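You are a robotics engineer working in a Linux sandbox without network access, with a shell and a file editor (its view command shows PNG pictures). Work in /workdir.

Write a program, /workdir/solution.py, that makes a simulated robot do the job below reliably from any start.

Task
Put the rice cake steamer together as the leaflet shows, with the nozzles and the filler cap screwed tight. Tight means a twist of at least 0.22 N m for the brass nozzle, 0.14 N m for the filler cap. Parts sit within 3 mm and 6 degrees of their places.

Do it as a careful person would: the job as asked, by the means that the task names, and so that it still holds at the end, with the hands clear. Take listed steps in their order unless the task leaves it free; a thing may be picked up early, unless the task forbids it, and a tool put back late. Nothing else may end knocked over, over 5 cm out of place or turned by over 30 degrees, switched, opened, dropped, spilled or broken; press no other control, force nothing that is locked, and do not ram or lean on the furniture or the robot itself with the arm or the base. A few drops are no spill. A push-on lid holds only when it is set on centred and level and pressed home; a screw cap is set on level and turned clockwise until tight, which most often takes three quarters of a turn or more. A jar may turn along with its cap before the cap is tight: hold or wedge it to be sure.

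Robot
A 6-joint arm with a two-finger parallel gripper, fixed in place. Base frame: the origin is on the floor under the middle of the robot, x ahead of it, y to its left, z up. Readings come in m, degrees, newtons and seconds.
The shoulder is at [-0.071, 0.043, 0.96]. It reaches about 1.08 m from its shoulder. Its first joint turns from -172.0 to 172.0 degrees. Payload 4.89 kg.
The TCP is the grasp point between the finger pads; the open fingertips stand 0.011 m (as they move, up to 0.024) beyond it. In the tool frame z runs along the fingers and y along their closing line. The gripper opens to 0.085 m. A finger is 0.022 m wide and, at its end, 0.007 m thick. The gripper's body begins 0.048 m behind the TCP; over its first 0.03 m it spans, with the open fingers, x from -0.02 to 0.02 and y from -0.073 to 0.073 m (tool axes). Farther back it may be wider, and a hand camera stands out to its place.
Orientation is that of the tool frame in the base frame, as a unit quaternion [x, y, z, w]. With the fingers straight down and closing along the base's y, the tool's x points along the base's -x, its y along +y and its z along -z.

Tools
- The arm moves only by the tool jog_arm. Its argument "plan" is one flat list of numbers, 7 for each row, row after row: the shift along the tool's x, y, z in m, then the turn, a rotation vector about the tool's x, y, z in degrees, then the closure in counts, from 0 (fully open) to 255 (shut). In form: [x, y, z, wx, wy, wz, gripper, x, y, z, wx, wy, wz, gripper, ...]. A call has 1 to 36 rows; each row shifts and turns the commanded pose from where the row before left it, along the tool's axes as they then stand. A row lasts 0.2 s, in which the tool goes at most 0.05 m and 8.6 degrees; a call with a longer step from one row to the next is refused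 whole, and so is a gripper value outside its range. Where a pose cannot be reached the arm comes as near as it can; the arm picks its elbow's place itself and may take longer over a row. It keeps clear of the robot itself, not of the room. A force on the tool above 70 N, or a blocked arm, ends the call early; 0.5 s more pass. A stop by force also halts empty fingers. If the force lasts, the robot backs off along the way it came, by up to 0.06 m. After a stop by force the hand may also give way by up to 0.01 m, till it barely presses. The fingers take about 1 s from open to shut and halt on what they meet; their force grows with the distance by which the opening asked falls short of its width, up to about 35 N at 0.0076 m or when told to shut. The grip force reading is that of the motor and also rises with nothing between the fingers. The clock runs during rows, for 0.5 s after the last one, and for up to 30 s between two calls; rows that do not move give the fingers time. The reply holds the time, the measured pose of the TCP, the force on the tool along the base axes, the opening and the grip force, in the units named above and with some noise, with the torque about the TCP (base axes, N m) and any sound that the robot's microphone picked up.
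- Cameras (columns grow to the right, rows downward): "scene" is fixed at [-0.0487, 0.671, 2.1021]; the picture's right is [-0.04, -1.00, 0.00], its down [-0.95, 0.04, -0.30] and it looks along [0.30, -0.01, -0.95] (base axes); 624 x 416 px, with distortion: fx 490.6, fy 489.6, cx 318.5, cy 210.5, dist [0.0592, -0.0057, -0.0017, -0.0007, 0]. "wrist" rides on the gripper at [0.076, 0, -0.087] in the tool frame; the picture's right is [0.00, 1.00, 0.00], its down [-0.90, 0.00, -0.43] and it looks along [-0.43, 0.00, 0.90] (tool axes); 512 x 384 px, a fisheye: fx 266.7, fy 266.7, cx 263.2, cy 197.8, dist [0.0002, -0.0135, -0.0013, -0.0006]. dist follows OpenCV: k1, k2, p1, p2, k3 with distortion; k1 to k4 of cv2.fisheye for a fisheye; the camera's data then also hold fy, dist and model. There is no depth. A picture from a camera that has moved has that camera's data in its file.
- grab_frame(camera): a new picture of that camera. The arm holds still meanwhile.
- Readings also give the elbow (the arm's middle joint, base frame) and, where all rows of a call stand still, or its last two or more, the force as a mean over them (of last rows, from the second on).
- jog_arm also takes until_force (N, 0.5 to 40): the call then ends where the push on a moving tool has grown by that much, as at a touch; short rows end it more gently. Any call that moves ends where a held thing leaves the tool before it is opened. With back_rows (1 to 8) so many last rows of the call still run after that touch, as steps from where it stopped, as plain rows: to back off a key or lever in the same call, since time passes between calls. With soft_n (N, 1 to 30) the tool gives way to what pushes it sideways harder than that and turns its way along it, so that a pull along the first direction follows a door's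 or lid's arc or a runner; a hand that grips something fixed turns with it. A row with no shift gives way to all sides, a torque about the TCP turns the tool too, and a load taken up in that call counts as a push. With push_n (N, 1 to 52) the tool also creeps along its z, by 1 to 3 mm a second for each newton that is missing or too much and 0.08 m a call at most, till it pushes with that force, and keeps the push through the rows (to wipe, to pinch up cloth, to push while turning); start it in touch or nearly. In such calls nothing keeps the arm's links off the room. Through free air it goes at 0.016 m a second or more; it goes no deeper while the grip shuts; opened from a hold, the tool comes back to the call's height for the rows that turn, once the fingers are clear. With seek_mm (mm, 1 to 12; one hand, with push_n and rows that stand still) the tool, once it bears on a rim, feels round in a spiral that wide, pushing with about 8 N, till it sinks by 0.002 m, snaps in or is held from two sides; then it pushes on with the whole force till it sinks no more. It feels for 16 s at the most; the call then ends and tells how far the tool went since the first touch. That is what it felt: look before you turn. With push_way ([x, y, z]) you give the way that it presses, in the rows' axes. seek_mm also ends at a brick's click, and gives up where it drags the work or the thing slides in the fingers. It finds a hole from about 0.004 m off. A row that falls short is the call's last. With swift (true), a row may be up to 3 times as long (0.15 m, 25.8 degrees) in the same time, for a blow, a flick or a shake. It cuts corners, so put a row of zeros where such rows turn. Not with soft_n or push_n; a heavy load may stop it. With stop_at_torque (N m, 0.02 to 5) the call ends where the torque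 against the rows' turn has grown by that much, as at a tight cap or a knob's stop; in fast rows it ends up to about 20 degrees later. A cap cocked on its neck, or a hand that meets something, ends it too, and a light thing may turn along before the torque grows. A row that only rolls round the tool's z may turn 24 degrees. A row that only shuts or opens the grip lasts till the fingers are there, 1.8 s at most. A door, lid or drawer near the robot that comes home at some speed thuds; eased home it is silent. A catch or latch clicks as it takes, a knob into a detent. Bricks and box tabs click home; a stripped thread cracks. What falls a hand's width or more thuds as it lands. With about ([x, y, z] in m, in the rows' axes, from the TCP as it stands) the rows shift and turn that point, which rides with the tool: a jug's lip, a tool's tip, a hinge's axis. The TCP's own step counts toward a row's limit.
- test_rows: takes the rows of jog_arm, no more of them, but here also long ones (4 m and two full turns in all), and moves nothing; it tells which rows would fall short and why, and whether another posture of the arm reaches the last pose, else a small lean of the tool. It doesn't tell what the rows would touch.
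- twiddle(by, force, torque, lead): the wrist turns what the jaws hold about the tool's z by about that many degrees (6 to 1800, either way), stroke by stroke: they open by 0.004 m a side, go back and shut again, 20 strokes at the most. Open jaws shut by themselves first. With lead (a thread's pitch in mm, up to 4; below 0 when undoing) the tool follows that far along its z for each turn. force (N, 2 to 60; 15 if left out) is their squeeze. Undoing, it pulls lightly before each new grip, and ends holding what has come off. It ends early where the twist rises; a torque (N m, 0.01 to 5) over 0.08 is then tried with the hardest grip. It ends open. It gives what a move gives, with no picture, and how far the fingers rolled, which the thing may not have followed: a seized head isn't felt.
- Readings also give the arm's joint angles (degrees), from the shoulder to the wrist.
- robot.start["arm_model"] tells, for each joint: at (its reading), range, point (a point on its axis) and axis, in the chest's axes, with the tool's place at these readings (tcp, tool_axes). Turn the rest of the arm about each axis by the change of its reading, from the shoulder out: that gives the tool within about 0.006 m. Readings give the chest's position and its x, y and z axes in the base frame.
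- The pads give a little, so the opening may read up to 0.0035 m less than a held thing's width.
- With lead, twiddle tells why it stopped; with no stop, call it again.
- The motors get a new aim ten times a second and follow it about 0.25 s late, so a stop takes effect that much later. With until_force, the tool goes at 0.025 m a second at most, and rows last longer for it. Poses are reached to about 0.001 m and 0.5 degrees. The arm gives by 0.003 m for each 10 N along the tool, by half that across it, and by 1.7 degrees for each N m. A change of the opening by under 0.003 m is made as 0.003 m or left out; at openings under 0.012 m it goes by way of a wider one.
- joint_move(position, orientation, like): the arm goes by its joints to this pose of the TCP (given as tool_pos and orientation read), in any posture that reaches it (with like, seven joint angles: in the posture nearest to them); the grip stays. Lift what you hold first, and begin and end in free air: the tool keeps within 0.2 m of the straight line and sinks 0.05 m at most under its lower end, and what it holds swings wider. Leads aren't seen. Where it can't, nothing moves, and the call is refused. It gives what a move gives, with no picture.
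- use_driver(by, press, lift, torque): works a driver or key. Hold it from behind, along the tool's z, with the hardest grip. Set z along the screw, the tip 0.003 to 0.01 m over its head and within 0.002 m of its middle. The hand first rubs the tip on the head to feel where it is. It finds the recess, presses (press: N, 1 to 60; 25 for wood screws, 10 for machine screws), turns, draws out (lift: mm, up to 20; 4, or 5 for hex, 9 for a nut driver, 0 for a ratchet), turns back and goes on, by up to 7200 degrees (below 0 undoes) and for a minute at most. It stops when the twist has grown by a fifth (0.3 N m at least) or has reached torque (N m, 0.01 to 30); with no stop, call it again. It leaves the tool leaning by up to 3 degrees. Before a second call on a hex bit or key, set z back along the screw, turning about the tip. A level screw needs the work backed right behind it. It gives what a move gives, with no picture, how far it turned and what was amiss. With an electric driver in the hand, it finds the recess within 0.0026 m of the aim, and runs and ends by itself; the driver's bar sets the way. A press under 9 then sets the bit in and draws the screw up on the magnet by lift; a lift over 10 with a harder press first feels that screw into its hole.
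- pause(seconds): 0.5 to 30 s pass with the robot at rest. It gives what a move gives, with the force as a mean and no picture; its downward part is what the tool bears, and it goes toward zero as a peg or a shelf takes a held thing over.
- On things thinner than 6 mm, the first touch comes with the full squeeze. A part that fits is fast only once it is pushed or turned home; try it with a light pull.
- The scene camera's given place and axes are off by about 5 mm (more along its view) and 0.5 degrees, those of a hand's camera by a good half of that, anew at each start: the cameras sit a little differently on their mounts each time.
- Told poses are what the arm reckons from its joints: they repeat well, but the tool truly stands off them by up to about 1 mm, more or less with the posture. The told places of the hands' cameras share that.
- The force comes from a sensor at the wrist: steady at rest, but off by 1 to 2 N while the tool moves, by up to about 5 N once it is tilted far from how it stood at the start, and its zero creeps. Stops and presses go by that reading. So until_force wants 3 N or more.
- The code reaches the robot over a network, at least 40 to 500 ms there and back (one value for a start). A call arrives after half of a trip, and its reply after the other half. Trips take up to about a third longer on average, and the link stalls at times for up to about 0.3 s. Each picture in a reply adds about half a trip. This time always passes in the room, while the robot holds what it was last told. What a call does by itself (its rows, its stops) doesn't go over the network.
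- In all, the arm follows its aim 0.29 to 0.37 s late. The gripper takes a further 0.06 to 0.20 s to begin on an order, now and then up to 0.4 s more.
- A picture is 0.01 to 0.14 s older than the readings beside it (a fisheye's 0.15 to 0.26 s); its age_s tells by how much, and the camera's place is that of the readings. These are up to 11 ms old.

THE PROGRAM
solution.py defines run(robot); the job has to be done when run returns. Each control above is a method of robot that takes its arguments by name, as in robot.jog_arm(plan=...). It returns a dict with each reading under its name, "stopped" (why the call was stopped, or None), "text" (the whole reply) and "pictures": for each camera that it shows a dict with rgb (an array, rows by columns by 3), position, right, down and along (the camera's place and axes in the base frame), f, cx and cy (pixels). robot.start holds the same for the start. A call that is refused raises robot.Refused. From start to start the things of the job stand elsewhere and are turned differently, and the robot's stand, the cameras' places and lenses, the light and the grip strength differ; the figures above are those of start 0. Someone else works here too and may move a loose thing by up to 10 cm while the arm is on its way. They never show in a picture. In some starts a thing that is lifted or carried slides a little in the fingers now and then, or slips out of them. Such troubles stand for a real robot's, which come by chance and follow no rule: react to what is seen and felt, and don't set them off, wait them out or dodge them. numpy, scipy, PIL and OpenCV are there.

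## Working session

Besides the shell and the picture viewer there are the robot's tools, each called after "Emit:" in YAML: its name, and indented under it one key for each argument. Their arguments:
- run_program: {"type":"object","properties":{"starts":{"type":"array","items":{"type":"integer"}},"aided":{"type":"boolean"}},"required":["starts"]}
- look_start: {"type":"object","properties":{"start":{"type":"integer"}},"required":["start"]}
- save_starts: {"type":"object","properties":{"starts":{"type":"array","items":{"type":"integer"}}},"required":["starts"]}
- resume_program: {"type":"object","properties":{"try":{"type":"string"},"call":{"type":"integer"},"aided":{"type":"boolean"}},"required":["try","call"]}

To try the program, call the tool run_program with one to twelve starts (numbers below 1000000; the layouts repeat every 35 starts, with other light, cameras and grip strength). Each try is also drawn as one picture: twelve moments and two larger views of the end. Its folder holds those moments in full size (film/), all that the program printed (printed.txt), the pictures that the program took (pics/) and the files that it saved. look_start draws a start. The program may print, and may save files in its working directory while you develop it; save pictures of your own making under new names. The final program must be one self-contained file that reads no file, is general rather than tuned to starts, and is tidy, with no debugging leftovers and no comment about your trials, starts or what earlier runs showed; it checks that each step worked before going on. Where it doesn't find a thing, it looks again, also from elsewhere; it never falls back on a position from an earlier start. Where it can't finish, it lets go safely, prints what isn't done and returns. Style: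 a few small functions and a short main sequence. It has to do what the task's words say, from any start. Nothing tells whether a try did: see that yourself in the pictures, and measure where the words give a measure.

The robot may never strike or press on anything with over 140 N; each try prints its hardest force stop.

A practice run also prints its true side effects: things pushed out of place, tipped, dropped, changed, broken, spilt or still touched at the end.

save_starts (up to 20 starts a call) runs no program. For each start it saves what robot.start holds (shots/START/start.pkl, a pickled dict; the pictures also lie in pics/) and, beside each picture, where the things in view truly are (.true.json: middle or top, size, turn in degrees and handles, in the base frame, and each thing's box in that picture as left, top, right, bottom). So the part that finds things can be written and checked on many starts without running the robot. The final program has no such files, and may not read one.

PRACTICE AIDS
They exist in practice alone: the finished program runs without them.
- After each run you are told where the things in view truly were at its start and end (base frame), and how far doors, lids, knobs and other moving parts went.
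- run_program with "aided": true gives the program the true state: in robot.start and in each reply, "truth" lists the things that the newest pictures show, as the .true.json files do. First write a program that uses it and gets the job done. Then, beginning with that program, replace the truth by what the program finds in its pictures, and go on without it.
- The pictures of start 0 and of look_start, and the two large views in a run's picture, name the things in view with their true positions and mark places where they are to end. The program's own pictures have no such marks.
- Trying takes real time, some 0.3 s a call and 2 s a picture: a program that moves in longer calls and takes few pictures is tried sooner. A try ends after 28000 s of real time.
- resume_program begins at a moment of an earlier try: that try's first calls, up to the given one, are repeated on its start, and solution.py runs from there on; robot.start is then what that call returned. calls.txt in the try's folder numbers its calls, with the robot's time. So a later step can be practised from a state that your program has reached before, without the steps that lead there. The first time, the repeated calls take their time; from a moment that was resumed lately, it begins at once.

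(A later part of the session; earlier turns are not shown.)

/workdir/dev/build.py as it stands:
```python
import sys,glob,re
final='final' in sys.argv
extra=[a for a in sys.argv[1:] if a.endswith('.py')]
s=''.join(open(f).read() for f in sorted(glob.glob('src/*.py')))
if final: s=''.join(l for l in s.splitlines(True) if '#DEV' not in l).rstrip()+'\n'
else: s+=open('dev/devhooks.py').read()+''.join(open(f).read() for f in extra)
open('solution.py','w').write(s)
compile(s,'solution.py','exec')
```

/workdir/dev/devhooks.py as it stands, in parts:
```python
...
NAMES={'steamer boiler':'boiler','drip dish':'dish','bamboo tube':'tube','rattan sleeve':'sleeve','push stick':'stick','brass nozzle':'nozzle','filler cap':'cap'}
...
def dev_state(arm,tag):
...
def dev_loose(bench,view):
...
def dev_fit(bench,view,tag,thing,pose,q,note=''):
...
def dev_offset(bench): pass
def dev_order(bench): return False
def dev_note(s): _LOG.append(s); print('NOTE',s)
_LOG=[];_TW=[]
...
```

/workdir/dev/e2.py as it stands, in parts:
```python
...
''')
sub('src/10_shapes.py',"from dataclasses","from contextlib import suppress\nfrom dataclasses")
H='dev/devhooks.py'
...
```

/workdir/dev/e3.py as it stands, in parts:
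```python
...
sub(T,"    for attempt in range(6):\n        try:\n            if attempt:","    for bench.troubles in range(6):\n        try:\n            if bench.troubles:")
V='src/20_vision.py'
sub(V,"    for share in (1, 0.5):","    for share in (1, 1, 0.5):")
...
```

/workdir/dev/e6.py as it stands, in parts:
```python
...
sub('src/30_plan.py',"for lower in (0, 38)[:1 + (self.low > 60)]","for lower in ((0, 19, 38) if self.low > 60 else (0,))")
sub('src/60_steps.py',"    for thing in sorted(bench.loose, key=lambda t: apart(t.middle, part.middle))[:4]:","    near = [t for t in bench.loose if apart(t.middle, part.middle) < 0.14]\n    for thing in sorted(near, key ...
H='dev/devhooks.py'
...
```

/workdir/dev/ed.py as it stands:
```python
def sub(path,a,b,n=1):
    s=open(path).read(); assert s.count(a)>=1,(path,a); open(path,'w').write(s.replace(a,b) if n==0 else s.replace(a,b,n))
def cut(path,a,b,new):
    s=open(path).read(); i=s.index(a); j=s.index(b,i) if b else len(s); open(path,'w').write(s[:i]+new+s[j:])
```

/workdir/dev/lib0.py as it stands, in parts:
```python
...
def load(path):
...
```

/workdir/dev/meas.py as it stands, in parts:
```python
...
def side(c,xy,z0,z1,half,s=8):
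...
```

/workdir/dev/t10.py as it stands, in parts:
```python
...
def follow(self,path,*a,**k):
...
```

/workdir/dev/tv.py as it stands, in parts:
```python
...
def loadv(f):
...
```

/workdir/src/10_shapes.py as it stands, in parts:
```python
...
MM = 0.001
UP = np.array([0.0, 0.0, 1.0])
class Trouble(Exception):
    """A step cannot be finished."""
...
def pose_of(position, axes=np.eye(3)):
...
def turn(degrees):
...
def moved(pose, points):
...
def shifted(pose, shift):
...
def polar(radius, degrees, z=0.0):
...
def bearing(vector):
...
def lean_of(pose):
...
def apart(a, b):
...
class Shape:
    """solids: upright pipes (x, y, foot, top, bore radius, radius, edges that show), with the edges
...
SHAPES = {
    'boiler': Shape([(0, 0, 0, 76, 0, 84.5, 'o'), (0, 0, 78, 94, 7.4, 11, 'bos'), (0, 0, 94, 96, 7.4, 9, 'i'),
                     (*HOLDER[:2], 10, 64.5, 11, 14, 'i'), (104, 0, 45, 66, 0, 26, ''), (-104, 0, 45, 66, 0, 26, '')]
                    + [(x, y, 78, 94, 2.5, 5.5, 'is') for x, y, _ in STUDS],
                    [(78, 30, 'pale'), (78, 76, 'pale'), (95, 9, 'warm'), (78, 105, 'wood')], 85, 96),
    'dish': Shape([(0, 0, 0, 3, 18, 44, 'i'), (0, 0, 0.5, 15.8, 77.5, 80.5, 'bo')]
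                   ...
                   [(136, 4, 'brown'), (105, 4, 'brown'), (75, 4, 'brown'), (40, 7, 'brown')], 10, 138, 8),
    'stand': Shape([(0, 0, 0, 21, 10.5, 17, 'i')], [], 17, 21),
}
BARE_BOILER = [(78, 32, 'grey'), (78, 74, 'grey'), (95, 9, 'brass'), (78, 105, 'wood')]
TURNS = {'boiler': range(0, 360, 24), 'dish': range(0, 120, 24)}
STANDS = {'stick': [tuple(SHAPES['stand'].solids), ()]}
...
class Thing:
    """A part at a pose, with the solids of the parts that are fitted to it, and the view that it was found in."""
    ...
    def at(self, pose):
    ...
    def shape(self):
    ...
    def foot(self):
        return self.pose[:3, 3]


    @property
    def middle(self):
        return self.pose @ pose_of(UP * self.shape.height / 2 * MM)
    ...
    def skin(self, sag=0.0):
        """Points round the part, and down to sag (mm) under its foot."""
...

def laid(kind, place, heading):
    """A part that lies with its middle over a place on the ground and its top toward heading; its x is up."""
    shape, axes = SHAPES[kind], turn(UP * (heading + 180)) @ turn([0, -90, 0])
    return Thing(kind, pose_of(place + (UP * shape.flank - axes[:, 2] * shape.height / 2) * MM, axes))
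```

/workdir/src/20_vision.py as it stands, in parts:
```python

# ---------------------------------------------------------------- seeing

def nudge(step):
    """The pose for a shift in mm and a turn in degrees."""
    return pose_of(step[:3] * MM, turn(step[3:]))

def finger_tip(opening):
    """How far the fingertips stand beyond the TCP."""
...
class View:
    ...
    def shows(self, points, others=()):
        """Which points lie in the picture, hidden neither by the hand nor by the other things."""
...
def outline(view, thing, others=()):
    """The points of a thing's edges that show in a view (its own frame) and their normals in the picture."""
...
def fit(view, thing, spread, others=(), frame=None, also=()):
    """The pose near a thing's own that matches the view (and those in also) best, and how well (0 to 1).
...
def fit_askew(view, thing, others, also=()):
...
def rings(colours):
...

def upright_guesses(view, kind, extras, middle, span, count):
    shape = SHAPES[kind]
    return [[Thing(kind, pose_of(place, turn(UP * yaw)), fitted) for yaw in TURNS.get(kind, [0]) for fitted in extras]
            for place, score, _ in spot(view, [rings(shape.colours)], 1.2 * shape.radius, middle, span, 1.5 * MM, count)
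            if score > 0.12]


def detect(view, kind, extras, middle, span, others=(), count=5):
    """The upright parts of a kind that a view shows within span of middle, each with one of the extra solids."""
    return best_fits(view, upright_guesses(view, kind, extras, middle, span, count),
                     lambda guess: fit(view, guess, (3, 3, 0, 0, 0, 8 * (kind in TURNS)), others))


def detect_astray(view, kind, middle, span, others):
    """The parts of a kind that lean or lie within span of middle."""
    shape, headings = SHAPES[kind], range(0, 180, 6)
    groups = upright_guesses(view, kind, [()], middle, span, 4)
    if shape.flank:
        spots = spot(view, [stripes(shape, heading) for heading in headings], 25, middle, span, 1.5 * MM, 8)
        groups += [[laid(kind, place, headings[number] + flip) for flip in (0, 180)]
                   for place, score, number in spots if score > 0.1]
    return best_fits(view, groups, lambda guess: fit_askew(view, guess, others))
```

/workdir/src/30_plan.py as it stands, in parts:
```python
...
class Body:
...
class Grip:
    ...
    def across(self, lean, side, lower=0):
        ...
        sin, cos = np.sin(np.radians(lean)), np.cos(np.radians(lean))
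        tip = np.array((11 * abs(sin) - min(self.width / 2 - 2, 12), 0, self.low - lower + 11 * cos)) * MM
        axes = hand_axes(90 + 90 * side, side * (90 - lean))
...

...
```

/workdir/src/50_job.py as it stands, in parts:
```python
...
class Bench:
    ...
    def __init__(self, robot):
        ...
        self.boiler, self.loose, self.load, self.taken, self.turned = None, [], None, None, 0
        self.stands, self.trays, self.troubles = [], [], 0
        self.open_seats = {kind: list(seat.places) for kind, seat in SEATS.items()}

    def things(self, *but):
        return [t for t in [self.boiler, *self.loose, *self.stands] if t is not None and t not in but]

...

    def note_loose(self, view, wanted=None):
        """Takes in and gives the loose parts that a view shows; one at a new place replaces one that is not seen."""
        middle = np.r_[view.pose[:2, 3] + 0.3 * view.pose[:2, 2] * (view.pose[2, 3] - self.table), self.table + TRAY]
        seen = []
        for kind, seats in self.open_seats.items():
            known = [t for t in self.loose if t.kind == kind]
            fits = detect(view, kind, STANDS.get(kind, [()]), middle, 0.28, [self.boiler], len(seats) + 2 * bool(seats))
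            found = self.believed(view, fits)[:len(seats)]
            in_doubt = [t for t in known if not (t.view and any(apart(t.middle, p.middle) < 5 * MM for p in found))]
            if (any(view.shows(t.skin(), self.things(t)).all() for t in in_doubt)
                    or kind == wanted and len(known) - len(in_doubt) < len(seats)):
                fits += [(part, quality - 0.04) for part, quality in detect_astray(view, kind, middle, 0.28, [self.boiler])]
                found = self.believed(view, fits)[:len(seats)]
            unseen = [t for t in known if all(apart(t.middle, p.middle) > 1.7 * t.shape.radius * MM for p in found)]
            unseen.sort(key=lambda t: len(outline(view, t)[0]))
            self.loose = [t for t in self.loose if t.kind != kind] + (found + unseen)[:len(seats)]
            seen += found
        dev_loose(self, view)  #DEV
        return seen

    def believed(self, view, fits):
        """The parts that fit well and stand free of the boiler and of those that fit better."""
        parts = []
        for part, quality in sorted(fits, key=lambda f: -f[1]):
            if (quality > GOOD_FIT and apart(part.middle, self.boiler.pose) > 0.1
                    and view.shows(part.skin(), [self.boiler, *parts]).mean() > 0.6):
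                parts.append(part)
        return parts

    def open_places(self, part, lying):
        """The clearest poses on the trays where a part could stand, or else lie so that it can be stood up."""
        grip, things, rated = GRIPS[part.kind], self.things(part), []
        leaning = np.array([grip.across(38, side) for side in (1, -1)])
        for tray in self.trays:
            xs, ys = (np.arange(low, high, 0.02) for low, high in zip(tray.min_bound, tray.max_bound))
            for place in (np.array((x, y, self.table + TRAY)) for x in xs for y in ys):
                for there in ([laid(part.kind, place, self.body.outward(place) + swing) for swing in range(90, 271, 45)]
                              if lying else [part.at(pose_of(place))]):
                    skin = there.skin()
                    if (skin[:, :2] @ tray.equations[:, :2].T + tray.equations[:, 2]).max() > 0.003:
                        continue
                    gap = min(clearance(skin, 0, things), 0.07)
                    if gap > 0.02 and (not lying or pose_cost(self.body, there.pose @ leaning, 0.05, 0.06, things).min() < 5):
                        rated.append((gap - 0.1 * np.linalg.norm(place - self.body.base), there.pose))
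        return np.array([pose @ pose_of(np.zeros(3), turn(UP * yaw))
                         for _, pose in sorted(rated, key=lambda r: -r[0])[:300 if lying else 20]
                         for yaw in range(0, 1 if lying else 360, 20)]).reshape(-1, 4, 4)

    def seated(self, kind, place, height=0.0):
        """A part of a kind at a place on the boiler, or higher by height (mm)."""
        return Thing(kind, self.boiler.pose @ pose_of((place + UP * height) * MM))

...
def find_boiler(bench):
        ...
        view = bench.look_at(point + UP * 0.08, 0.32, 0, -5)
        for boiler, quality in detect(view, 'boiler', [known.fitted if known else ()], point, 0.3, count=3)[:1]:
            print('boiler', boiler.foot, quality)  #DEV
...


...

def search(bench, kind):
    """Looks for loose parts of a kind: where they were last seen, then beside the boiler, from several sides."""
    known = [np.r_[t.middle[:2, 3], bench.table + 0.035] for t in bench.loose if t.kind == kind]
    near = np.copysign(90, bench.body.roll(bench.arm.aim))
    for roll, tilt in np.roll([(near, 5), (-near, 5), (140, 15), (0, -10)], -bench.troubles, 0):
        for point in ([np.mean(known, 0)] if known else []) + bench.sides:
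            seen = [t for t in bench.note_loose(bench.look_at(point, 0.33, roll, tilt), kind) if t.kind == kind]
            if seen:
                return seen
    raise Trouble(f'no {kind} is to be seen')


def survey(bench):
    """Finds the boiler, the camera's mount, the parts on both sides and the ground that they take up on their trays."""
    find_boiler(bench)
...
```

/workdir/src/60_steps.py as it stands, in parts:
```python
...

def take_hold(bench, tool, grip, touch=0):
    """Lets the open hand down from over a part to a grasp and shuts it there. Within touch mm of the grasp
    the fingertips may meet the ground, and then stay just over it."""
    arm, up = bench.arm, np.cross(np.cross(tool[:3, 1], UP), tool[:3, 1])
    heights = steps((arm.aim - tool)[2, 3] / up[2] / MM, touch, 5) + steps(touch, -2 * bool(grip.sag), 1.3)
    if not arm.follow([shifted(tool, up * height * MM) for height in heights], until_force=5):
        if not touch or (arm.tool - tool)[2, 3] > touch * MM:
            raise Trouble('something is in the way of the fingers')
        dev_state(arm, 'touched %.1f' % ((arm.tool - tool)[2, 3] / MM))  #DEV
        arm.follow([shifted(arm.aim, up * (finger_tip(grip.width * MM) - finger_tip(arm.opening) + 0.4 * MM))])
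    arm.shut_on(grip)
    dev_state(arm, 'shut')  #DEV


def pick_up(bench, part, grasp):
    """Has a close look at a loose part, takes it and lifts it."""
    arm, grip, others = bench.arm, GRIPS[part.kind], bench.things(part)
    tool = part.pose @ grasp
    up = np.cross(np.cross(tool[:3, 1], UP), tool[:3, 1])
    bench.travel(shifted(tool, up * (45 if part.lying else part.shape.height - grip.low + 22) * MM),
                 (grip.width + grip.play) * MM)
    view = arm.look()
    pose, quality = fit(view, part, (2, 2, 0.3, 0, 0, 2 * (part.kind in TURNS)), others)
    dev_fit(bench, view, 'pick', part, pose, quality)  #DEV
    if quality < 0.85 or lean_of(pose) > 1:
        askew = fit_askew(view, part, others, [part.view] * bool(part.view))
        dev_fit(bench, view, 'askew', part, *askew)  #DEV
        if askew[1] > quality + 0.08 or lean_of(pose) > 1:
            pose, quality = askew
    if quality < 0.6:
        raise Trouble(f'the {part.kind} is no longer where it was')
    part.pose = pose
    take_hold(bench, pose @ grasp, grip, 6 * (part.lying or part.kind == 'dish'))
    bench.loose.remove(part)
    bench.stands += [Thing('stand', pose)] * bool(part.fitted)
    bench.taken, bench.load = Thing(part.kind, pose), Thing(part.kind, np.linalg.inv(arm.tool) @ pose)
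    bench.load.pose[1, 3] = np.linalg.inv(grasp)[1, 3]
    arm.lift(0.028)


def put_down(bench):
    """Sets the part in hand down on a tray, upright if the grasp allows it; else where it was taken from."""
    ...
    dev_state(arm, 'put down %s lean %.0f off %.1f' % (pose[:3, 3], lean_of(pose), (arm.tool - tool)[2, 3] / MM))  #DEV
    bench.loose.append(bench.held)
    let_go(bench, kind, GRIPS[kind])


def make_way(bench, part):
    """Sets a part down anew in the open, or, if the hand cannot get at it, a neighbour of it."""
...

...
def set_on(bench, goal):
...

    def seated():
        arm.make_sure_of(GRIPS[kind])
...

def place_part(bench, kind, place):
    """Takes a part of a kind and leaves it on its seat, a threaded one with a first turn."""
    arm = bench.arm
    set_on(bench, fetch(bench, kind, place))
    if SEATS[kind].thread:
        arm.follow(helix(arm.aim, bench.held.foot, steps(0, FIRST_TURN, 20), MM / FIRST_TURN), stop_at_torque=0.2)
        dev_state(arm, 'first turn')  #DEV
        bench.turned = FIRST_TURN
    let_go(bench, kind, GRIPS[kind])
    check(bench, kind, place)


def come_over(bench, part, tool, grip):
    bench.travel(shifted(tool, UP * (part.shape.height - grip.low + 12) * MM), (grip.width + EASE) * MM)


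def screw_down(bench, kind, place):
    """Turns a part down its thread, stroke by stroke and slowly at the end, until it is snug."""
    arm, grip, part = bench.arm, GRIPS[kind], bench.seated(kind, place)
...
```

```bash
cd /workdir && rm -rf dev/src_015 && cp -r src dev/src_015 && cat > dev/e20.py <<'EOF'
exec(open('dev/ed.py').read())
S,V,P,A,J,T=['src/%s.py'%n for n in ('10_shapes','20_vision','30_plan','40_arm','50_job','60_steps')]
sub(S,"""    'stand': Shape([(0, 0, 0, 21, 10.5, 17, 'i')], [], 17, 21),
""","""    'stand': Shape([(0, 0, 0, 21, 10.5, 17, 'i')], [], 17, 21),
    'snag': Shape([(0, 0, -12, 0, 0, 6, '')], [], 6, 0),
""")
sub(S,"""        return self.pose[:3, 3]


    @property
    def middle""","""        return self.pose[:3, 3]

    @property
    def middle""")
sub(S,"""

def laid(""","""
    def overlaps(self, other):
        a, b = (moved(t.pose, np.linspace(0, UP * t.shape.height * MM, 20)) for t in (self, other))
        return np.linalg.norm(a[:, None] - b, axis=2).min() < 0.6 * (self.shape.radius + other.shape.radius) * MM


def laid(""")
sub(P,"min(self.width / 2 - 2, 12)","min(self.width / 2, 12)")
sub(J,"self.stands, self.trays","self.clutter, self.trays")
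sub(J,"*self.stands]","*self.clutter]")
cut(J,"    def note_loose(","    def open_places(",'''    def note_loose(self, view, wanted=None):
        """Takes in and gives the loose parts that a view shows; one at a new place replaces one that is not seen."""
        middle = np.r_[view.pose[:2, 3] + 0.3 * view.pose[:2, 2] * (view.pose[2, 3] - self.table), self.table + TRAY]
        seen = []
        for kind, seats in self.open_seats.items():
            known, count = [t for t in self.loose if t.kind == kind], len(seats)
            fits = detect(view, kind, STANDS.get(kind, [()]), middle, [self.boiler], count + 2 * bool(count))
            found = self.believed(view, fits)[:count]
            in_doubt = [t for t in known if not (t.view and any(apart(t.middle, p.middle) < 5 * MM for p in found))]
            if (any(view.shows(t.skin(), self.things(t)).all() for t in in_doubt)
                    or kind == wanted and len(known) - len(in_doubt) < count):
                fits += [(part, quality - 0.04) for part, quality in detect_astray(view, kind, middle, [self.boiler])]
                found = self.believed(view, fits)[:count]
            unseen = sorted((t for t in known if not any(map(t.overlaps, found))),
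                            key=lambda t: (t.view is None, len(outline(view, t)[0])))
            self.loose = [t for t in self.loose if t.kind != kind] + (found + unseen)[:count]
            seen += found
        dev_loose(self, view)  #DEV
        return seen

    def believed(self, view, fits):
        """The parts that fit well and stand free of the boiler and of those that explain more of the picture."""
        parts = []
        for part, quality in sorted(fits, key=lambda f: (GOOD_FIT - f[1]) * len(outline(view, f[0])[0])):
            if (quality > GOOD_FIT and apart(part.middle, self.boiler.pose) > 0.1 and not any(map(part.overlaps, parts))
                    and view.shows(part.skin(), [self.boiler, *parts]).mean() > 0.6):
                parts.append(part)
        return parts

    def note_snag(self, points):
        """Keeps in mind that something unseen was felt at one of these points."""
        self.clutter += [Thing('snag', pose_of(point)) for point in points]

''')
sub(J,"[known.fitted if known else ()], point, 0.3, count=3)","[known.fitted if known else ()], point, count=3)")
sub(V,"def upright_guesses(view, kind, extras, middle, span, count):\n    shape = SHAPES[kind]\n","def upright_guesses(view, kind, extras, middle, count):\n    shape = SHAPES[kind]\n    spots = spot(view, [rings(shape.colours)], 1.2 * shape.radius, middle, SPAN, 1.5 * MM, count)\n")
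sub(V,"""            for place, score, _ in spot(view, [rings(shape.colours)], 1.2 * shape.radius, middle, span, 1.5 * MM, count)
            if score > 0.12]""","""            for place, score, _ in spots if score > 0.12]""")
sub(V,"def detect(view, kind, extras, middle, span, others=(), count=5):","def detect(view, kind, extras, middle, others=(), count=5):")
sub(V,"shows within span of middle, each","shows round middle, each")
sub(V,"upright_guesses(view, kind, extras, middle, span, count),","upright_guesses(view, kind, extras, middle, count),")
sub(V,"def detect_astray(view, kind, middle, span, others):","def detect_astray(view, kind, middle, others):")
sub(V,"lean or lie within span of middle","lean or lie round middle")
sub(V,"[()], middle, span, 4)","[()], middle, 4)")
sub(V,"25, middle, span, 1.5 * MM, 8)","25, middle, SPAN, 1.5 * MM, 8)")
sub(V,"# ---------------------------------------------------------------- seeing\n","# ---------------------------------------------------------------- seeing\n\nSPAN = 0.28\n\n")
cut(J,"def search(","def survey(",'''def search(bench, kind):
    """Looks for loose parts of a kind from several sides: where they were last seen, then beside the boiler."""
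    known = sorted((t for t in bench.loose if t.kind == kind), key=lambda t: bool(t.view) and not t.lying)
    group = [np.r_[t.middle[:2, 3], bench.table + 0.035] for t in known if apart(t.middle, known[0].middle) < 0.18]
    near = np.copysign(90, bench.body.roll(bench.arm.aim))
    for roll, tilt in np.roll([(near, 5), (-near, 5), (140, 15), (0, -10)], -bench.troubles, 0):
        for point in ([np.mean(group, 0)] if group else []) + bench.sides:
            seen = [t for t in bench.note_loose(bench.look_at(point, 0.33, roll, tilt), kind) if t.kind == kind]
            if seen:
                return seen
    raise Trouble(f'no {kind} is to be seen')


''')
cut(T,"def take_hold(","def put_down(",'''def take_hold(bench, tool, grip, touch=0):
    """Lets the open hand down from over a part to a grasp and shuts it there. Within touch mm of the grasp
    the fingertips may meet the ground, and then stay just over it."""
    arm, up = bench.arm, np.cross(np.cross(tool[:3, 1], UP), tool[:3, 1])
    heights = steps((arm.aim - tool)[2, 3] / up[2] / MM, touch, 5) + steps(touch, -2 * bool(touch), 1.3)
    if not arm.follow([shifted(tool, up * height * MM) for height in heights], until_force=5):
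        if not touch or (arm.tool - tool)[2, 3] > touch * MM:
            tips = [(0, side * (arm.opening / 2 + 0.0035), finger_tip(arm.opening)) for side in (-1, 1)]
            bench.note_snag(moved(arm.tool, tips) if touch else [])
            raise Trouble('something is in the way of the fingers')
        dev_state(arm, 'touched %.1f' % ((arm.tool - tool)[2, 3] / MM))  #DEV
        arm.follow([shifted(arm.aim, up * (finger_tip(grip.width * MM) - finger_tip(arm.opening) + 0.4 * MM))])
    arm.shut_on(grip)
    dev_state(arm, 'shut')  #DEV


def look_closely(bench, part):
    """Corrects the pose of the loose part under the hand; one that is not there is in doubt from then on."""
    view, others = bench.arm.look(), bench.things(part)
    pose, quality = fit(view, part, (2, 2, 0.3, 0, 0, 2 * (part.kind in TURNS)), others)
    dev_fit(bench, view, 'pick', part, pose, quality)  #DEV
    if lean_of(pose) > 1:
        quality = 0
    if quality < 0.85:
        askew = fit_askew(view, part, others, [part.view] * bool(part.view))
        dev_fit(bench, view, 'askew', part, *askew)  #DEV
        if askew[1] > max(quality + 0.08, GOOD_FIT):
            pose, quality = askew
    if quality < 0.65:
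        part.view = None
        raise Trouble(f'the {part.kind} is no longer where it was')
    part.pose = pose


def pick_up(bench, part, grasp):
    """Has a close look at a loose part, takes it and lifts it."""
    arm, grip, tool = bench.arm, GRIPS[part.kind], part.pose @ grasp
    up = np.cross(np.cross(tool[:3, 1], UP), tool[:3, 1])
    bench.travel(shifted(tool, up * (45 if part.lying else part.shape.height - grip.low + 22) * MM),
                 (grip.width + grip.play) * MM)
    look_closely(bench, part)
    take_hold(bench, part.pose @ grasp, grip, max(6, grip.width / 4) * (part.lying or part.kind == 'dish'))
    bench.loose.remove(part)
    bench.clutter += [Thing('stand', part.pose)] * bool(part.fitted)
    bench.taken, bench.load = Thing(part.kind, part.pose), Thing(part.kind, np.linalg.inv(arm.tool) @ part.pose)
    bench.load.pose[1, 3] = np.linalg.inv(grasp)[1, 3]
    arm.lift(0.028)
    dev_lifted(bench)  #DEV


''')
sub(T,"""    bench.loose.append(bench.held)
    let_go(bench, kind, GRIPS[kind])
""","""    if (arm.tool - tool)[2, 3] > 9 * MM and np.isfinite(costs).any():
        bench.note_snag([bench.held.foot])
        arm.lift(0.03)
        return put_down(bench)
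    bench.loose.append(bench.held)
    let_go(bench, kind, GRIPS[kind])
""")
cut(T,"def place_part(","def come_over(",'''def place_part(bench, kind, place):
    """Takes a part of a kind and leaves it on its seat, a threaded one with a first turn.
    One that slipped out right over the seat may be there already."""
    arm, bench.turned = bench.arm, 0
    for part in bench.loose:
        if apart(part.pose, bench.seated(kind, place).pose) < 0.02:
            bench.loose.remove(part)
            return check(bench, kind, place)
    set_on(bench, fetch(bench, kind, place))
    if SEATS[kind].thread:
        arm.follow(helix(arm.aim, bench.held.foot, steps(0, FIRST_TURN, 20), MM / FIRST_TURN), stop_at_torque=0.2)
        dev_state(arm, 'first turn')  #DEV
        bench.turned = FIRST_TURN
    let_go(bench, kind, GRIPS[kind])
    check(bench, kind, place)


''')
sub('dev/devhooks.py',"def dev_order(bench): return False","def dev_order(bench): return False\ndef dev_lifted(bench): pass")
EOF
python3 dev/e20.py && cat > dev/x7.py <<'EOF'
_rng=np.random.default_rng()
_ODDS={'dish':0.15,'nozzle':0.2,'cap':0.25,'tube':0.3,'sleeve':0.15,'stick':0.5}
_DROPS=[]
def dev_lifted(bench):
    arm,kind=bench.arm,bench.load.kind
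    if bench.taken.lying or _DROPS.count(kind)>0 or _rng.random()>_ODDS[kind]: return
    for _ in range(200):
        h=_rng.uniform(0,360); tilt=_rng.uniform(0,8) if kind=='dish' else _rng.uniform(5,30); z=_rng.uniform(0.025,0.07)
        foot=bench.taken.foot+polar(_rng.uniform(0,0.03),bearing(bench.boiler.foot-bench.taken.foot))
        pose=pose_of(foot+UP*z,turn(polar(tilt,h+90))@bench.held.pose[:3,:3])
        tool=pose@np.linalg.inv(bench.load.pose)
        if np.isfinite(pose_cost(bench.body,tool,0.03,arm.opening+0.02,bench.things())) and clearance(bench.load.at(pose).skin(),0,bench.things())>0.002: break
    else: return
    _DROPS.append(kind)
    arm.follow([tool],0.015,rest=2)
    arm.follow([min(arm.opening+0.02,0.085)],rest=3)
    arm.lift(0.03); arm.follow([0.0])
    raise Trouble('drill: %s from %.0f tilt %.0f'%(kind,z*1000,tilt))
def dev_end(bench):
    print(' '*2100); print('twists',*_TW,'left',sum(map(len,bench.open_seats.values())),'real %.0f'%(_tm.time()-_T0)); print(*_LOG[:12],sep='\n')
EOF
python3 dev/build.py dev/x7.py && awk 'length>120 && !/#DEV/' src/*.py; grep -n "stands" src/*.py
```

```text
        """The tool's pose in the frame of a part that lies: the hand leans toward its top, the camera on either side."""
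                    if gap > 0.02 and (not lying or pose_cost(self.body, there.pose @ leaning, 0.05, 0.06, things).min() < 5):
src/20_vision.py:240:    """The pattern of a part that stands."""
src/60_steps.py:156:    stands = np.array([bench.body.drawn_in(shifted(tool_at(seat.entry + more), back)) for more in range(28, 200, 10)])
src/60_steps.py:157:    bench.travel(stands[np.argmax(bench.body.room(stands, arm.opening, bench.things(), bench.load) > 0.018)])
```

```bash
cd /workdir && cat > dev/e21.py <<'EOF'
exec(open('dev/ed.py').read())
S,V,P,A,J,T=['src/%s.py'%n for n in ('10_shapes','20_vision','30_plan','40_arm','50_job','60_steps')]
cut(T,"def put_down(","def make_way(",'''def resting_place(bench):
    """A pose on a tray for the part in hand, upright if the grasp allows it; else the one that it was taken from."""
    for lying in (False, True):
        places = bench.open_places(bench.load, lying)
        costs = pose_cost(bench.body, places @ np.linalg.inv(bench.load.pose), 0.035,
                          bench.arm.opening + EASE * MM, bench.things())
        if np.isfinite(costs).any():
            return places[np.argmin(costs + np.linspace(0, 3, len(costs)))]
    return bench.taken.pose


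def put_down(bench):
    """Sets the part in hand down; at a second place, if it meets something at the first."""
    arm, kind = bench.arm, bench.load.kind
    for last in (False, True):
        tool = resting_place(bench) @ np.linalg.inv(bench.load.pose)
        bench.travel(shifted(tool, UP * 0.035))
        arm.follow([shifted(tool, UP * h * MM) for h in steps(35, 8, 5) + steps(8, -12, 1.3)], until_force=4)
        dev_state(arm, 'put down %s lean %.0f off %.1f' % (bench.held.foot, lean_of(bench.held.pose), (arm.tool - tool)[2, 3] / MM))  #DEV
        if last or (arm.tool - tool)[2, 3] < 9 * MM:
            break
        bench.note_snag([bench.held.foot])
        arm.lift(0.03)
    bench.loose.append(bench.held)
    let_go(bench, kind, GRIPS[kind])


''')
sub(P,'''"""The tool's pose in the frame of a part that lies: the hand leans toward its top, the camera on either side."""''','''"""The tool's pose in the frame of a part that lies: the hand leans toward its top, its camera to a side."""''')
cut(J,"    def open_places(","    def seated(",'''    def open_places(self, part, lying):
        """The clearest poses on the trays where a part could stand, or else lie so that it can be stood up."""
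        grip, things, rated = GRIPS[part.kind], self.things(part), []
        leaning = np.array([grip.across(38, side) for side in (1, -1)])
        for tray in self.trays:
            xs, ys = (np.arange(low, high, 0.02) for low, high in zip(tray.min_bound, tray.max_bound))
            for place in (np.array((x, y, self.table + TRAY)) for x in xs for y in ys):
                headings = self.body.outward(place) + np.arange(90, 271, 45)
                for there in [laid(part.kind, place, h) for h in headings] if lying else [part.at(pose_of(place))]:
                    skin = there.skin()
                    if (skin[:, :2] @ tray.equations[:, :2].T + tray.equations[:, 2]).max() > 0.003:
                        continue
                    if lying and pose_cost(self.body, there.pose @ leaning, 0.05, 0.06, things).min() > 5:
                        continue
                    gap = min(clearance(skin, 0, things), 0.07)
                    if gap > 0.02:
                        rated.append((gap - 0.1 * np.linalg.norm(place - self.body.base), there.pose))
        return np.array([pose @ pose_of(np.zeros(3), turn(UP * yaw))
                         for _, pose in sorted(rated, key=lambda r: -r[0])[:300 if lying else 20]
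                         for yaw in range(0, 1 if lying else 360, 20)]).reshape(-1, 4, 4)

''')
EOF
python3 dev/e21.py && python3 dev/build.py dev/x7.py && cat > dev/t12.py <<'EOF'
exec(open('dev/tv.py').read())
# replay note_loose on saved views with lying parts
class B(Bench):
    def __init__(s): s.loose=[]; s.clutter=[]; s.open_seats={k:list(v.places) for k,v in SEATS.items()}
dev_loose=lambda b,v:None
N={v:k for k,v in NAMES.items()}
for f,kind in (('44/v017','stick'),('44/v040','stick'),('6/v020','stick'),('6/v031','stick'),('8/v039','stick'),('15/v025','stick'),('8/v012','tube'),('10/v015','tube'),('1/v020','tube'),('12/v012','tube'),('17/v016','tube')):
    v,T,O,tr=loadv('runs/015_start%s_loose.pkl'%f); b=B()
    x=[x for x in tr if 'boiler' in x['name']]
    b.boiler=Thing('boiler',pose_of((*x[0]['centre'][:2],0.74),turn(UP*x[0]['yaw']))) if x else Thing('boiler',pose_of((0.3,0.9,0.74)))
    b.open_seats={kind:b.open_seats[kind]}
    b.note_loose(v,kind)
    print(f,[(round(lean_of(t.pose)),round(1000*min(np.linalg.norm(t.middle[:3,3]-y['centre']) for y in tr if y['name']==N[kind]))) for t in b.loose],[y['tilt'] for y in tr if y['name']==N[kind]])
EOF
python3 dev/t12.py
```

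```text
44/v017 [(85, 7)] [92]
44/v040 [(89, 2)] [92]
6/v020 [(89, 5)] [92]
6/v031 [(89, 2)] [92]
8/v039 [(80, 3)] [85]
15/v025 [(85, 4)] [86]
8/v012 [(91, 3), (0, 0), (0, 1)] [0, 92, 0]
10/v015 [(94, 2), (0, 2), (0, 2)] [92, 0, 0]
1/v020 [(0, 1), (8, 10), (99, 2)] [0, 0, 92]
12/v012 [(0, 1), (0, 0)] [0, 0, 103]
17/v016 [(0, 1), (95, 4)] [92, 0, 0]
```

```bash
cd /workdir && cat > dev/e22.py <<'EOF'
exec(open('dev/ed.py').read())
S,V,P,A,J,T=['src/%s.py'%n for n in ('10_shapes','20_vision','30_plan','40_arm','50_job','60_steps')]
sub(J,"fits += [(part, quality - 0.04) for part, quality in detect_astray(view, kind, middle, [self.boiler])]","fits += detect_astray(view, kind, middle, [self.boiler])")
sub(V,'''    """The parts of a kind that lean or lie round middle."""''','''    """The parts of a kind that lean or lie round middle. Their fit counts for less, as it has more freedom."""''')
sub(V,"    return best_fits(view, groups, lambda guess: fit_askew(view, guess, others))","""    return [(part, quality - (0.1 if shape.flank and not part.lying else 0.03))
            for part, quality in best_fits(view, groups, lambda guess: fit_askew(view, guess, others))]""")
EOF
python3 dev/e22.py && python3 dev/build.py dev/x7.py && python3 dev/t12.py
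```

```text
44/v017 [(85, 7)] [92]
44/v040 [(89, 2)] [92]
6/v020 [(89, 5)] [92]
6/v031 [(89, 2)] [92]
8/v039 [(80, 3)] [85]
15/v025 [(85, 4)] [86]
8/v012 [(91, 3), (0, 0), (0, 1)] [0, 92, 0]
10/v015 [(94, 2), (0, 2), (0, 2)] [92, 0, 0]
1/v020 [(0, 1), (99, 2), (0, 1)] [0, 0, 92]
12/v012 [(0, 1), (0, 0), (85, 4)] [0, 0, 103]
17/v016 [(0, 1), (95, 4)] [92, 0, 0]
```

Emit:
run_program:
  starts: [36,42,52,79,50,41,43,45,35,47,54,38]
  aided: true

```text
start 36: the program ran to its end; ended at 679 s after 248 calls; force stops 0; side effects: none; picture: runs/016_start36/film.png
truly, at the start (base frame, m): steamer boiler middle [0.462, 0.797, 0.788], turned 42.0 degrees; drip dish middle [0.278, 0.977, 0.752], turned -22.0 degrees; bamboo tube middle [0.592, 0.601, 0.799], turned -48.0 degrees; rattan sleeve middle [0.527, 0.544, 0.764], turned -48.0 degrees; bamboo tube middle [0.639, 0.547, 0.799], turned -8.0 degrees; rattan sleeve middle [0.574, 0.49, 0.764], turned -48.0 degrees; bamboo tube middle [0.687, 0.493, 0.799], turned 32.0 degrees; rattan sleeve middle [0.622, 0.436, 0.764], turned -48.0 degrees; push stick middle [0.736, 0.566, 0.813], turned -48.0 degrees; brass nozzle middle [0.135, 0.94, 0.76], turned -47.0 degrees; brass nozzle middle [0.183, 0.889, 0.76], turned -47.0 degrees; brass nozzle middle [0.23, 0.837, 0.76], turned -47.0 degrees; filler cap middle [0.67, 0.641, 0.755], turned -48.0 degrees
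truly, at the end (base frame, m): steamer boiler middle [0.461, 0.796, 0.788], turned 42.0 degrees; drip dish middle [0.463, 0.794, 0.826], turned -78.0 degrees; bamboo tube middle [0.592, 0.601, 0.799], turned -48.0 degrees; rattan sleeve middle [0.527, 0.544, 0.764], turned -48.0 degrees; bamboo tube middle [0.639, 0.547, 0.799], turned -8.0 degrees; rattan sleeve middle [0.574, 0.49, 0.764], turned -48.0 degrees; bamboo tube middle [0.687, 0.493, 0.799], turned 32.0 degrees; rattan sleeve middle [0.622, 0.436, 0.764], turned -48.0 degrees; push stick middle [0.736, 0.566, 0.813], turned -48.0 degrees; brass nozzle middle [0.516, 0.805, 0.837], turned -88.0 degrees; brass nozzle middle [0.427, 0.834, 0.837], turned 68.0 degrees; brass nozzle middle [0.28, 0.843, 0.759], turned -105.0 degrees; filler cap middle [0.67, 0.641, 0.755], turned -48.0 degrees; drip dish tray middle [0.249, 0.949, 0.747], turned -47.0 degrees
28, 0.843, 0.759], 110), ('filler cap', [0.67, 0.641, 0.755], 0)]
Not done: nozzle, cap, tube, sleeve, stick
                                                                                                                                                                                                                                                                                                                                                                                                                                                                                                                                                                                                                                                                                                                                                                                                                                                                                                                                                                                                                                                                                                                                                                                                                                                                                                                                                                                                            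                                                                                                                                                                                                                                                                                                                                                                                                                                                                                                                                                                                                                                                                                                                                                                        
twists 0.50 0.37 left 9 real 2030
t=291 drill: nozzle from 54 tilt 23
t=506 something is in the way of the fingers
t=531 the nozzle cannot be reached
t=569 the nozzle cannot be reached
t=599 the nozzle cannot be reached
t=629 the nozzle cannot be reached
t=664 the nozzle cannot be reached

start 42: the program ran to its end; ended at 949 s after 409 calls; force stops 0; side effects: none; picture: runs/016_start42/film.png
truly, at the start (base frame, m): steamer boiler middle [0.648, 0.637, 0.788], turned -151.0 degrees; drip dish middle [0.423, 0.841, 0.752], turned -22.0 degrees; bamboo tube middle [0.752, 0.472, 0.799], turned -45.0 degrees; rattan sleeve middle [0.69, 0.41, 0.764], turned -45.0 degrees; bamboo tube middle [0.787, 0.414, 0.799], turned -124.0 degrees; rattan sleeve middle [0.741, 0.359, 0.764], turned -45.0 degrees; bamboo tube middle [0.817, 0.334, 0.799], turned -150.0 degrees; rattan sleeve middle [0.765, 0.291, 0.764], turned -162.0 degrees; push stick middle [0.898, 0.445, 0.813], turned -45.0 degrees; brass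 nozzle middle [0.28, 0.802, 0.76], turned -47.0 degrees; brass nozzle middle [0.328, 0.751, 0.76], turned -47.0 degrees; brass nozzle middle [0.376, 0.7, 0.76], turned -47.0 degrees; filler cap middle [0.827, 0.516, 0.755], turned -45.0 degrees
truly, at the end (base frame, m): steamer boiler middle [0.647, 0.636, 0.788], turned -151.0 degrees; drip dish middle [0.645, 0.637, 0.826], turned -31.0 degrees; bamboo tube middle [0.672, 0.591, 0.888], turned -37.0 degrees; rattan sleeve middle [0.672, 0.684, 0.893], turned -86.0 degrees; bamboo tube middle [0.592, 0.639, 0.888], turned -106.0 degrees; rattan sleeve middle [0.671, 0.59, 0.893], turned -26.0 degrees; bamboo tube middle [0.673, 0.685, 0.888], turned -173.0 degrees; rattan sleeve middle [0.592, 0.638, 0.893], turned -145.0 degrees; push stick middle [0.741, 0.602, 0.827], turned -16.0 degrees; brass nozzle middle [0.672, 0.591, 0.837], turned -32.0 degrees; brass nozzle middle [0.674, 0.684, 0.837], turned -124.0 degrees; filler cap middle [0.646, 0.638, 0.833], turned -19.0 degrees; leaflet middle [0.862, 0.794, 0.873], turned -44.0 degrees; bamboo tube tray middle [0.799, 0.417, 0.752], turned -45.0 degrees
0. ] turn [0. 0. 0.] lean 0.0  [v93]
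    check stick q 0.96 moved [-0.5  2.  -0.2] turn [-0.1  0.2 -0. ] lean 0.2 err [-1.5  1.9 -0.6] tilt 0 [v94]
== saved stick done call 407 t=943 real=3159 cpu=119
                                                                                                                                                                                                                                                                                                                                                                                                                                                                                                                                                                                                                                                                                                                                                                                                                                                                                                                                                                                                                                                                                                                                                                                                                                                                                                                                                                                                                                                                                                                                                                                                                                                                                                                                                                                                                                                                                                                                                                                                                                                                                                                                                                                    
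twists 0.40 0.33 0.40 0.22 left 0 real 3170
t=277 the arm was stopped (stopped in row 5: the held thing left the tool; t
t=321 the arm was stopped (stopped in row 5: the held thing left the tool; t

start 52: the program ran to its end; ended at 1126 s after 420 calls; force stops 0; side effects: none; picture: runs/016_start52/film.png
truly, at the start (base frame, m): steamer boiler middle [0.494, 0.769, 0.788], turned -39.0 degrees; drip dish middle [0.267, 0.939, 0.752], turned -16.0 degrees; bamboo tube middle [0.609, 0.549, 0.799], turned -45.0 degrees; rattan sleeve middle [0.548, 0.488, 0.764], turned -45.0 degrees; bamboo tube middle [0.66, 0.498, 0.799], turned -5.0 degrees; rattan sleeve middle [0.599, 0.437, 0.764], turned -45.0 degrees; bamboo tube middle [0.686, 0.423, 0.799], turned -16.0 degrees; rattan sleeve middle [0.628, 0.363, 0.764], turned -98.0 degrees; push stick middle [0.756, 0.523, 0.813], turned -45.0 degrees; brass nozzle middle [0.13, 0.886, 0.76], turned -41.0 degrees; brass nozzle middle [0.159, 0.824, 0.76], turned 14.0 degrees; brass nozzle middle [0.236, 0.795, 0.76], turned -41.0 degrees; filler cap middle [0.685, 0.594, 0.755], turned -45.0 degrees; bamboo tube tray middle [0.657, 0.495, 0.752], turned -45.0 degrees
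truly, at the end (base frame, m): steamer boiler middle [0.494, 0.768, 0.788], turned -39.0 degrees; drip dish middle [0.493, 0.767, 0.826], turned -39.0 degrees; bamboo tube middle [0.512, 0.716, 0.888], turned -34.0 degrees; rattan sleeve middle [0.526, 0.807, 0.893], turned 25.0 degrees; bamboo tube middle [0.44, 0.775, 0.888], turned 21.0 degrees; rattan sleeve middle [0.44, 0.775, 0.893], turned 13.0 degrees; bamboo tube middle [0.527, 0.807, 0.888], turned -55.0 degrees; rattan sleeve middle [0.511, 0.716, 0.893], turned -66.0 degrees; push stick middle [0.491, 0.868, 0.827], turned 15.0 degrees; brass nozzle middle [0.512, 0.716, 0.837], turned -90.0 degrees; brass nozzle middle [0.439, 0.774, 0.837], turned 28.0 degrees; brass nozzle middle [0.527, 0.808, 0.837], turned -125.0 degrees; filler cap middle [0.493, 0.766, 0.833], turned 13.0 degrees; leaflet middle [0.773, 0.847, 0.873], turned -47.0 degrees; drip dish tray middle [0.241, 0.908, 0.747], turned -41.0 degrees
] T=[0.01 0.11 0.  ] w=14.0 sq=30
    boiler boiler q 0.75 moved [-0.4 -0.   0. ] turn [ 0.   0.  -0.1] lean 0.0  [v94]
    check stick q 0.90 moved [ 1.8  1.  -0.8] turn [ 0.   0.1 -0. ] lean 0.1 err [ 2.5  0.1 -0.7] tilt 0 [v95]
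== saved stick done call 418 t=1120 real=3786 cpu=177
                                                                                                                                                                                                                                                                                                                                                                                                                                                                                                                                                                                                                                                                                                                                                                                                                                                                                                                                                                                                                                                                                                                                                                                                                                                                                                                                                                                                                                                                                                                                                                                                                                                                                                                                                                                                                                                                                                                                                                                                                                                                                                                                                                                    
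twists 0.34 0.41 0.34 0.27 left 0 real 3800
t=707 drill: tube from 38 tilt 11
t=907 drill: sleeve from 44 tilt 18

start 79: the program ran to its end; ended at 1018 s after 422 calls; force stops 0; side effects: none; picture: runs/016_start79/film.png
truly, at the start (base frame, m): steamer boiler middle [0.452, 0.707, 0.788], turned 75.0 degrees; drip dish middle [0.25, 0.944, 0.752], turned -8.0 degrees; bamboo tube middle [0.602, 0.544, 0.799], turned -41.0 degrees; rattan sleeve middle [0.546, 0.478, 0.764], turned -41.0 degrees; bamboo tube middle [0.657, 0.497, 0.799], turned -1.0 degrees; rattan sleeve middle [0.6, 0.431, 0.764], turned -41.0 degrees; bamboo tube middle [0.712, 0.45, 0.799], turned 39.0 degrees; rattan sleeve middle [0.655, 0.384, 0.764], turned -41.0 degrees; push stick middle [0.75, 0.529, 0.813], turned -41.0 degrees; brass nozzle middle [0.12, 0.874, 0.76], turned -33.0 degrees; brass nozzle middle [0.16, 0.817, 0.76], turned 11.0 degrees; brass nozzle middle [0.237, 0.797, 0.76], turned -33.0 degrees; filler cap middle [0.675, 0.594, 0.755], turned -41.0 degrees
truly, at the end (base frame, m): steamer boiler middle [0.452, 0.708, 0.788], turned 75.0 degrees; drip dish middle [0.454, 0.707, 0.826], turned -45.0 degrees; bamboo tube middle [0.468, 0.656, 0.888], turned -26.0 degrees; rattan sleeve middle [0.404, 0.722, 0.893], turned -16.0 degrees; bamboo tube middle [0.493, 0.745, 0.888], turned 26.0 degrees; rattan sleeve middle [0.469, 0.656, 0.893], turned -16.0 degrees; bamboo tube middle [0.403, 0.722, 0.888], turned 74.0 degrees; rattan sleeve middle [0.494, 0.746, 0.893], turned 34.0 degrees; push stick middle [0.362, 0.665, 0.827], turned 33.0 degrees; brass nozzle middle [0.469, 0.655, 0.837], turned -83.0 degrees; brass nozzle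 middle [0.403, 0.721, 0.837], turned 20.0 degrees; brass nozzle middle [0.493, 0.746, 0.837], turned -135.0 degrees; filler cap middle [0.455, 0.707, 0.833], turned 8.0 degrees; drip dish tray middle [0.228, 0.911, 0.747], turned -33.0 degrees; bamboo tube tray middle [0.654, 0.494, 0.752], turned -41.0 degrees
0 sq=35
    boiler boiler q 0.87 moved [-0.   0.2  0. ] turn [0.  0.  0.1] lean 0.0  [v98]
    check stick q 0.97 moved [-0.5  1.2 -1.1] turn [ 0.1 -0.  -0. ] lean 0.1 err [-0.1  1.4 -0.5] tilt 0 [v99]
== saved stick done call 420 t=1012 real=3352 cpu=163
                                                                                                                                                                                                                                                                                                                                                                                                                                                                                                                                                                                                                                                                                                                                                                                                                                                                                                                                                                                                                                                                                                                                                                                                                                                                                                                                                                                                                                                                                                                                                                                                                                                                                                                                                                                                                                                                                                      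                                                                                                                                                                                                                                                                              
twists 0.35 0.51 0.36 0.22 left 0 real 3381
t=450 drill: cap from 55 tilt 8
t=621 drill: tube from 45 tilt 6
t=921 drill: stick from 58 tilt 7

start 50: the program ran to its end; ended at 1154 s after 448 calls; force stops 0; side effects: none; picture: runs/016_start50/film.png
truly, at the start (base frame, m): steamer boiler middle [0.426, 0.686, 0.788], turned -163.0 degrees; drip dish middle [0.243, 0.904, 0.752], turned -18.0 degrees; bamboo tube middle [0.55, 0.495, 0.799], turned -43.0 degrees; rattan sleeve middle [0.491, 0.431, 0.764], turned -43.0 degrees; bamboo tube middle [0.603, 0.445, 0.799], turned -3.0 degrees; rattan sleeve middle [0.548, 0.396, 0.764], turned 66.0 degrees; bamboo tube middle [0.655, 0.396, 0.799], turned 37.0 degrees; rattan sleeve middle [0.595, 0.333, 0.764], turned -43.0 degrees; push stick middle [0.697, 0.473, 0.813], turned -43.0 degrees; brass nozzle middle [0.103, 0.856, 0.76], turned -43.0 degrees; brass nozzle middle [0.155, 0.809, 0.76], turned -43.0 degrees; brass nozzle middle [0.206, 0.761, 0.76], turned -43.0 degrees; filler cap middle [0.624, 0.541, 0.755], turned -43.0 degrees
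truly, at the end (base frame, m): steamer boiler middle [0.425, 0.685, 0.788], turned -164.0 degrees; drip dish middle [0.424, 0.688, 0.826], turned -44.0 degrees; bamboo tube middle [0.461, 0.726, 0.888], turned 41.0 degrees; rattan sleeve middle [0.461, 0.726, 0.893], turned -27.0 degrees; bamboo tube middle [0.372, 0.7, 0.888], turned 20.0 degrees; rattan sleeve middle [0.44, 0.636, 0.893], turned 78.0 degrees; bamboo tube middle [0.439, 0.635, 0.888], turned 63.0 degrees; rattan sleeve middle [0.372, 0.7, 0.893], turned -8.0 degrees; push stick middle [0.51, 0.63, 0.827], turned -18.0 degrees; brass nozzle middle [0.372, 0.701, 0.837], turned -37.0 degrees; brass nozzle middle [0.462, 0.726, 0.837], turned 17.0 degrees; brass nozzle middle [0.439, 0.635, 0.837], turned -94.0 degrees; filler cap middle [0.424, 0.687, 0.833], turned 10.0 degrees; bamboo tube tray middle [0.599, 0.442, 0.752], turned -43.0 degrees; leaflet middle [0.568, 0.958, 0.873], turned -51.0 degrees
oiler boiler q 0.77 moved [ 0.6 -0.8  0. ] turn [ 0.   0.  -0.9] lean 0.0  [v106]
    check stick q 0.88 moved [ 0.7 -0.8 -0.6] turn [ 0.1 -0.  -0. ] lean 0.1 err [-1.1  1.1 -0.8] tilt 0 [v107]
== saved stick done call 446 t=1148 real=4283 cpu=163
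                                                                                                                                                                                                                                                                                                                                                                                                                                                                                                                                                                                                                                                                                                                                                                                                                                                                                                                                                                                                                                                                                                                                                                                                                                                                                                                                                                                                                                                                                                                                                                                                                                                                                                                                                                                                                                                                                                                                                                                                                                                                                                                                                                                    
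twists 0.36 0.46 0.42 0.21 left 0 real 4297
t=139 drill: nozzle from 58 tilt 24
t=637 drill: tube from 50 tilt 16
t=1011 drill: sleeve from 41 tilt 27

start 41: the program ran to its end; ended at 920 s after 418 calls; force stops 0; side effects: none; picture: runs/016_start41/film.png
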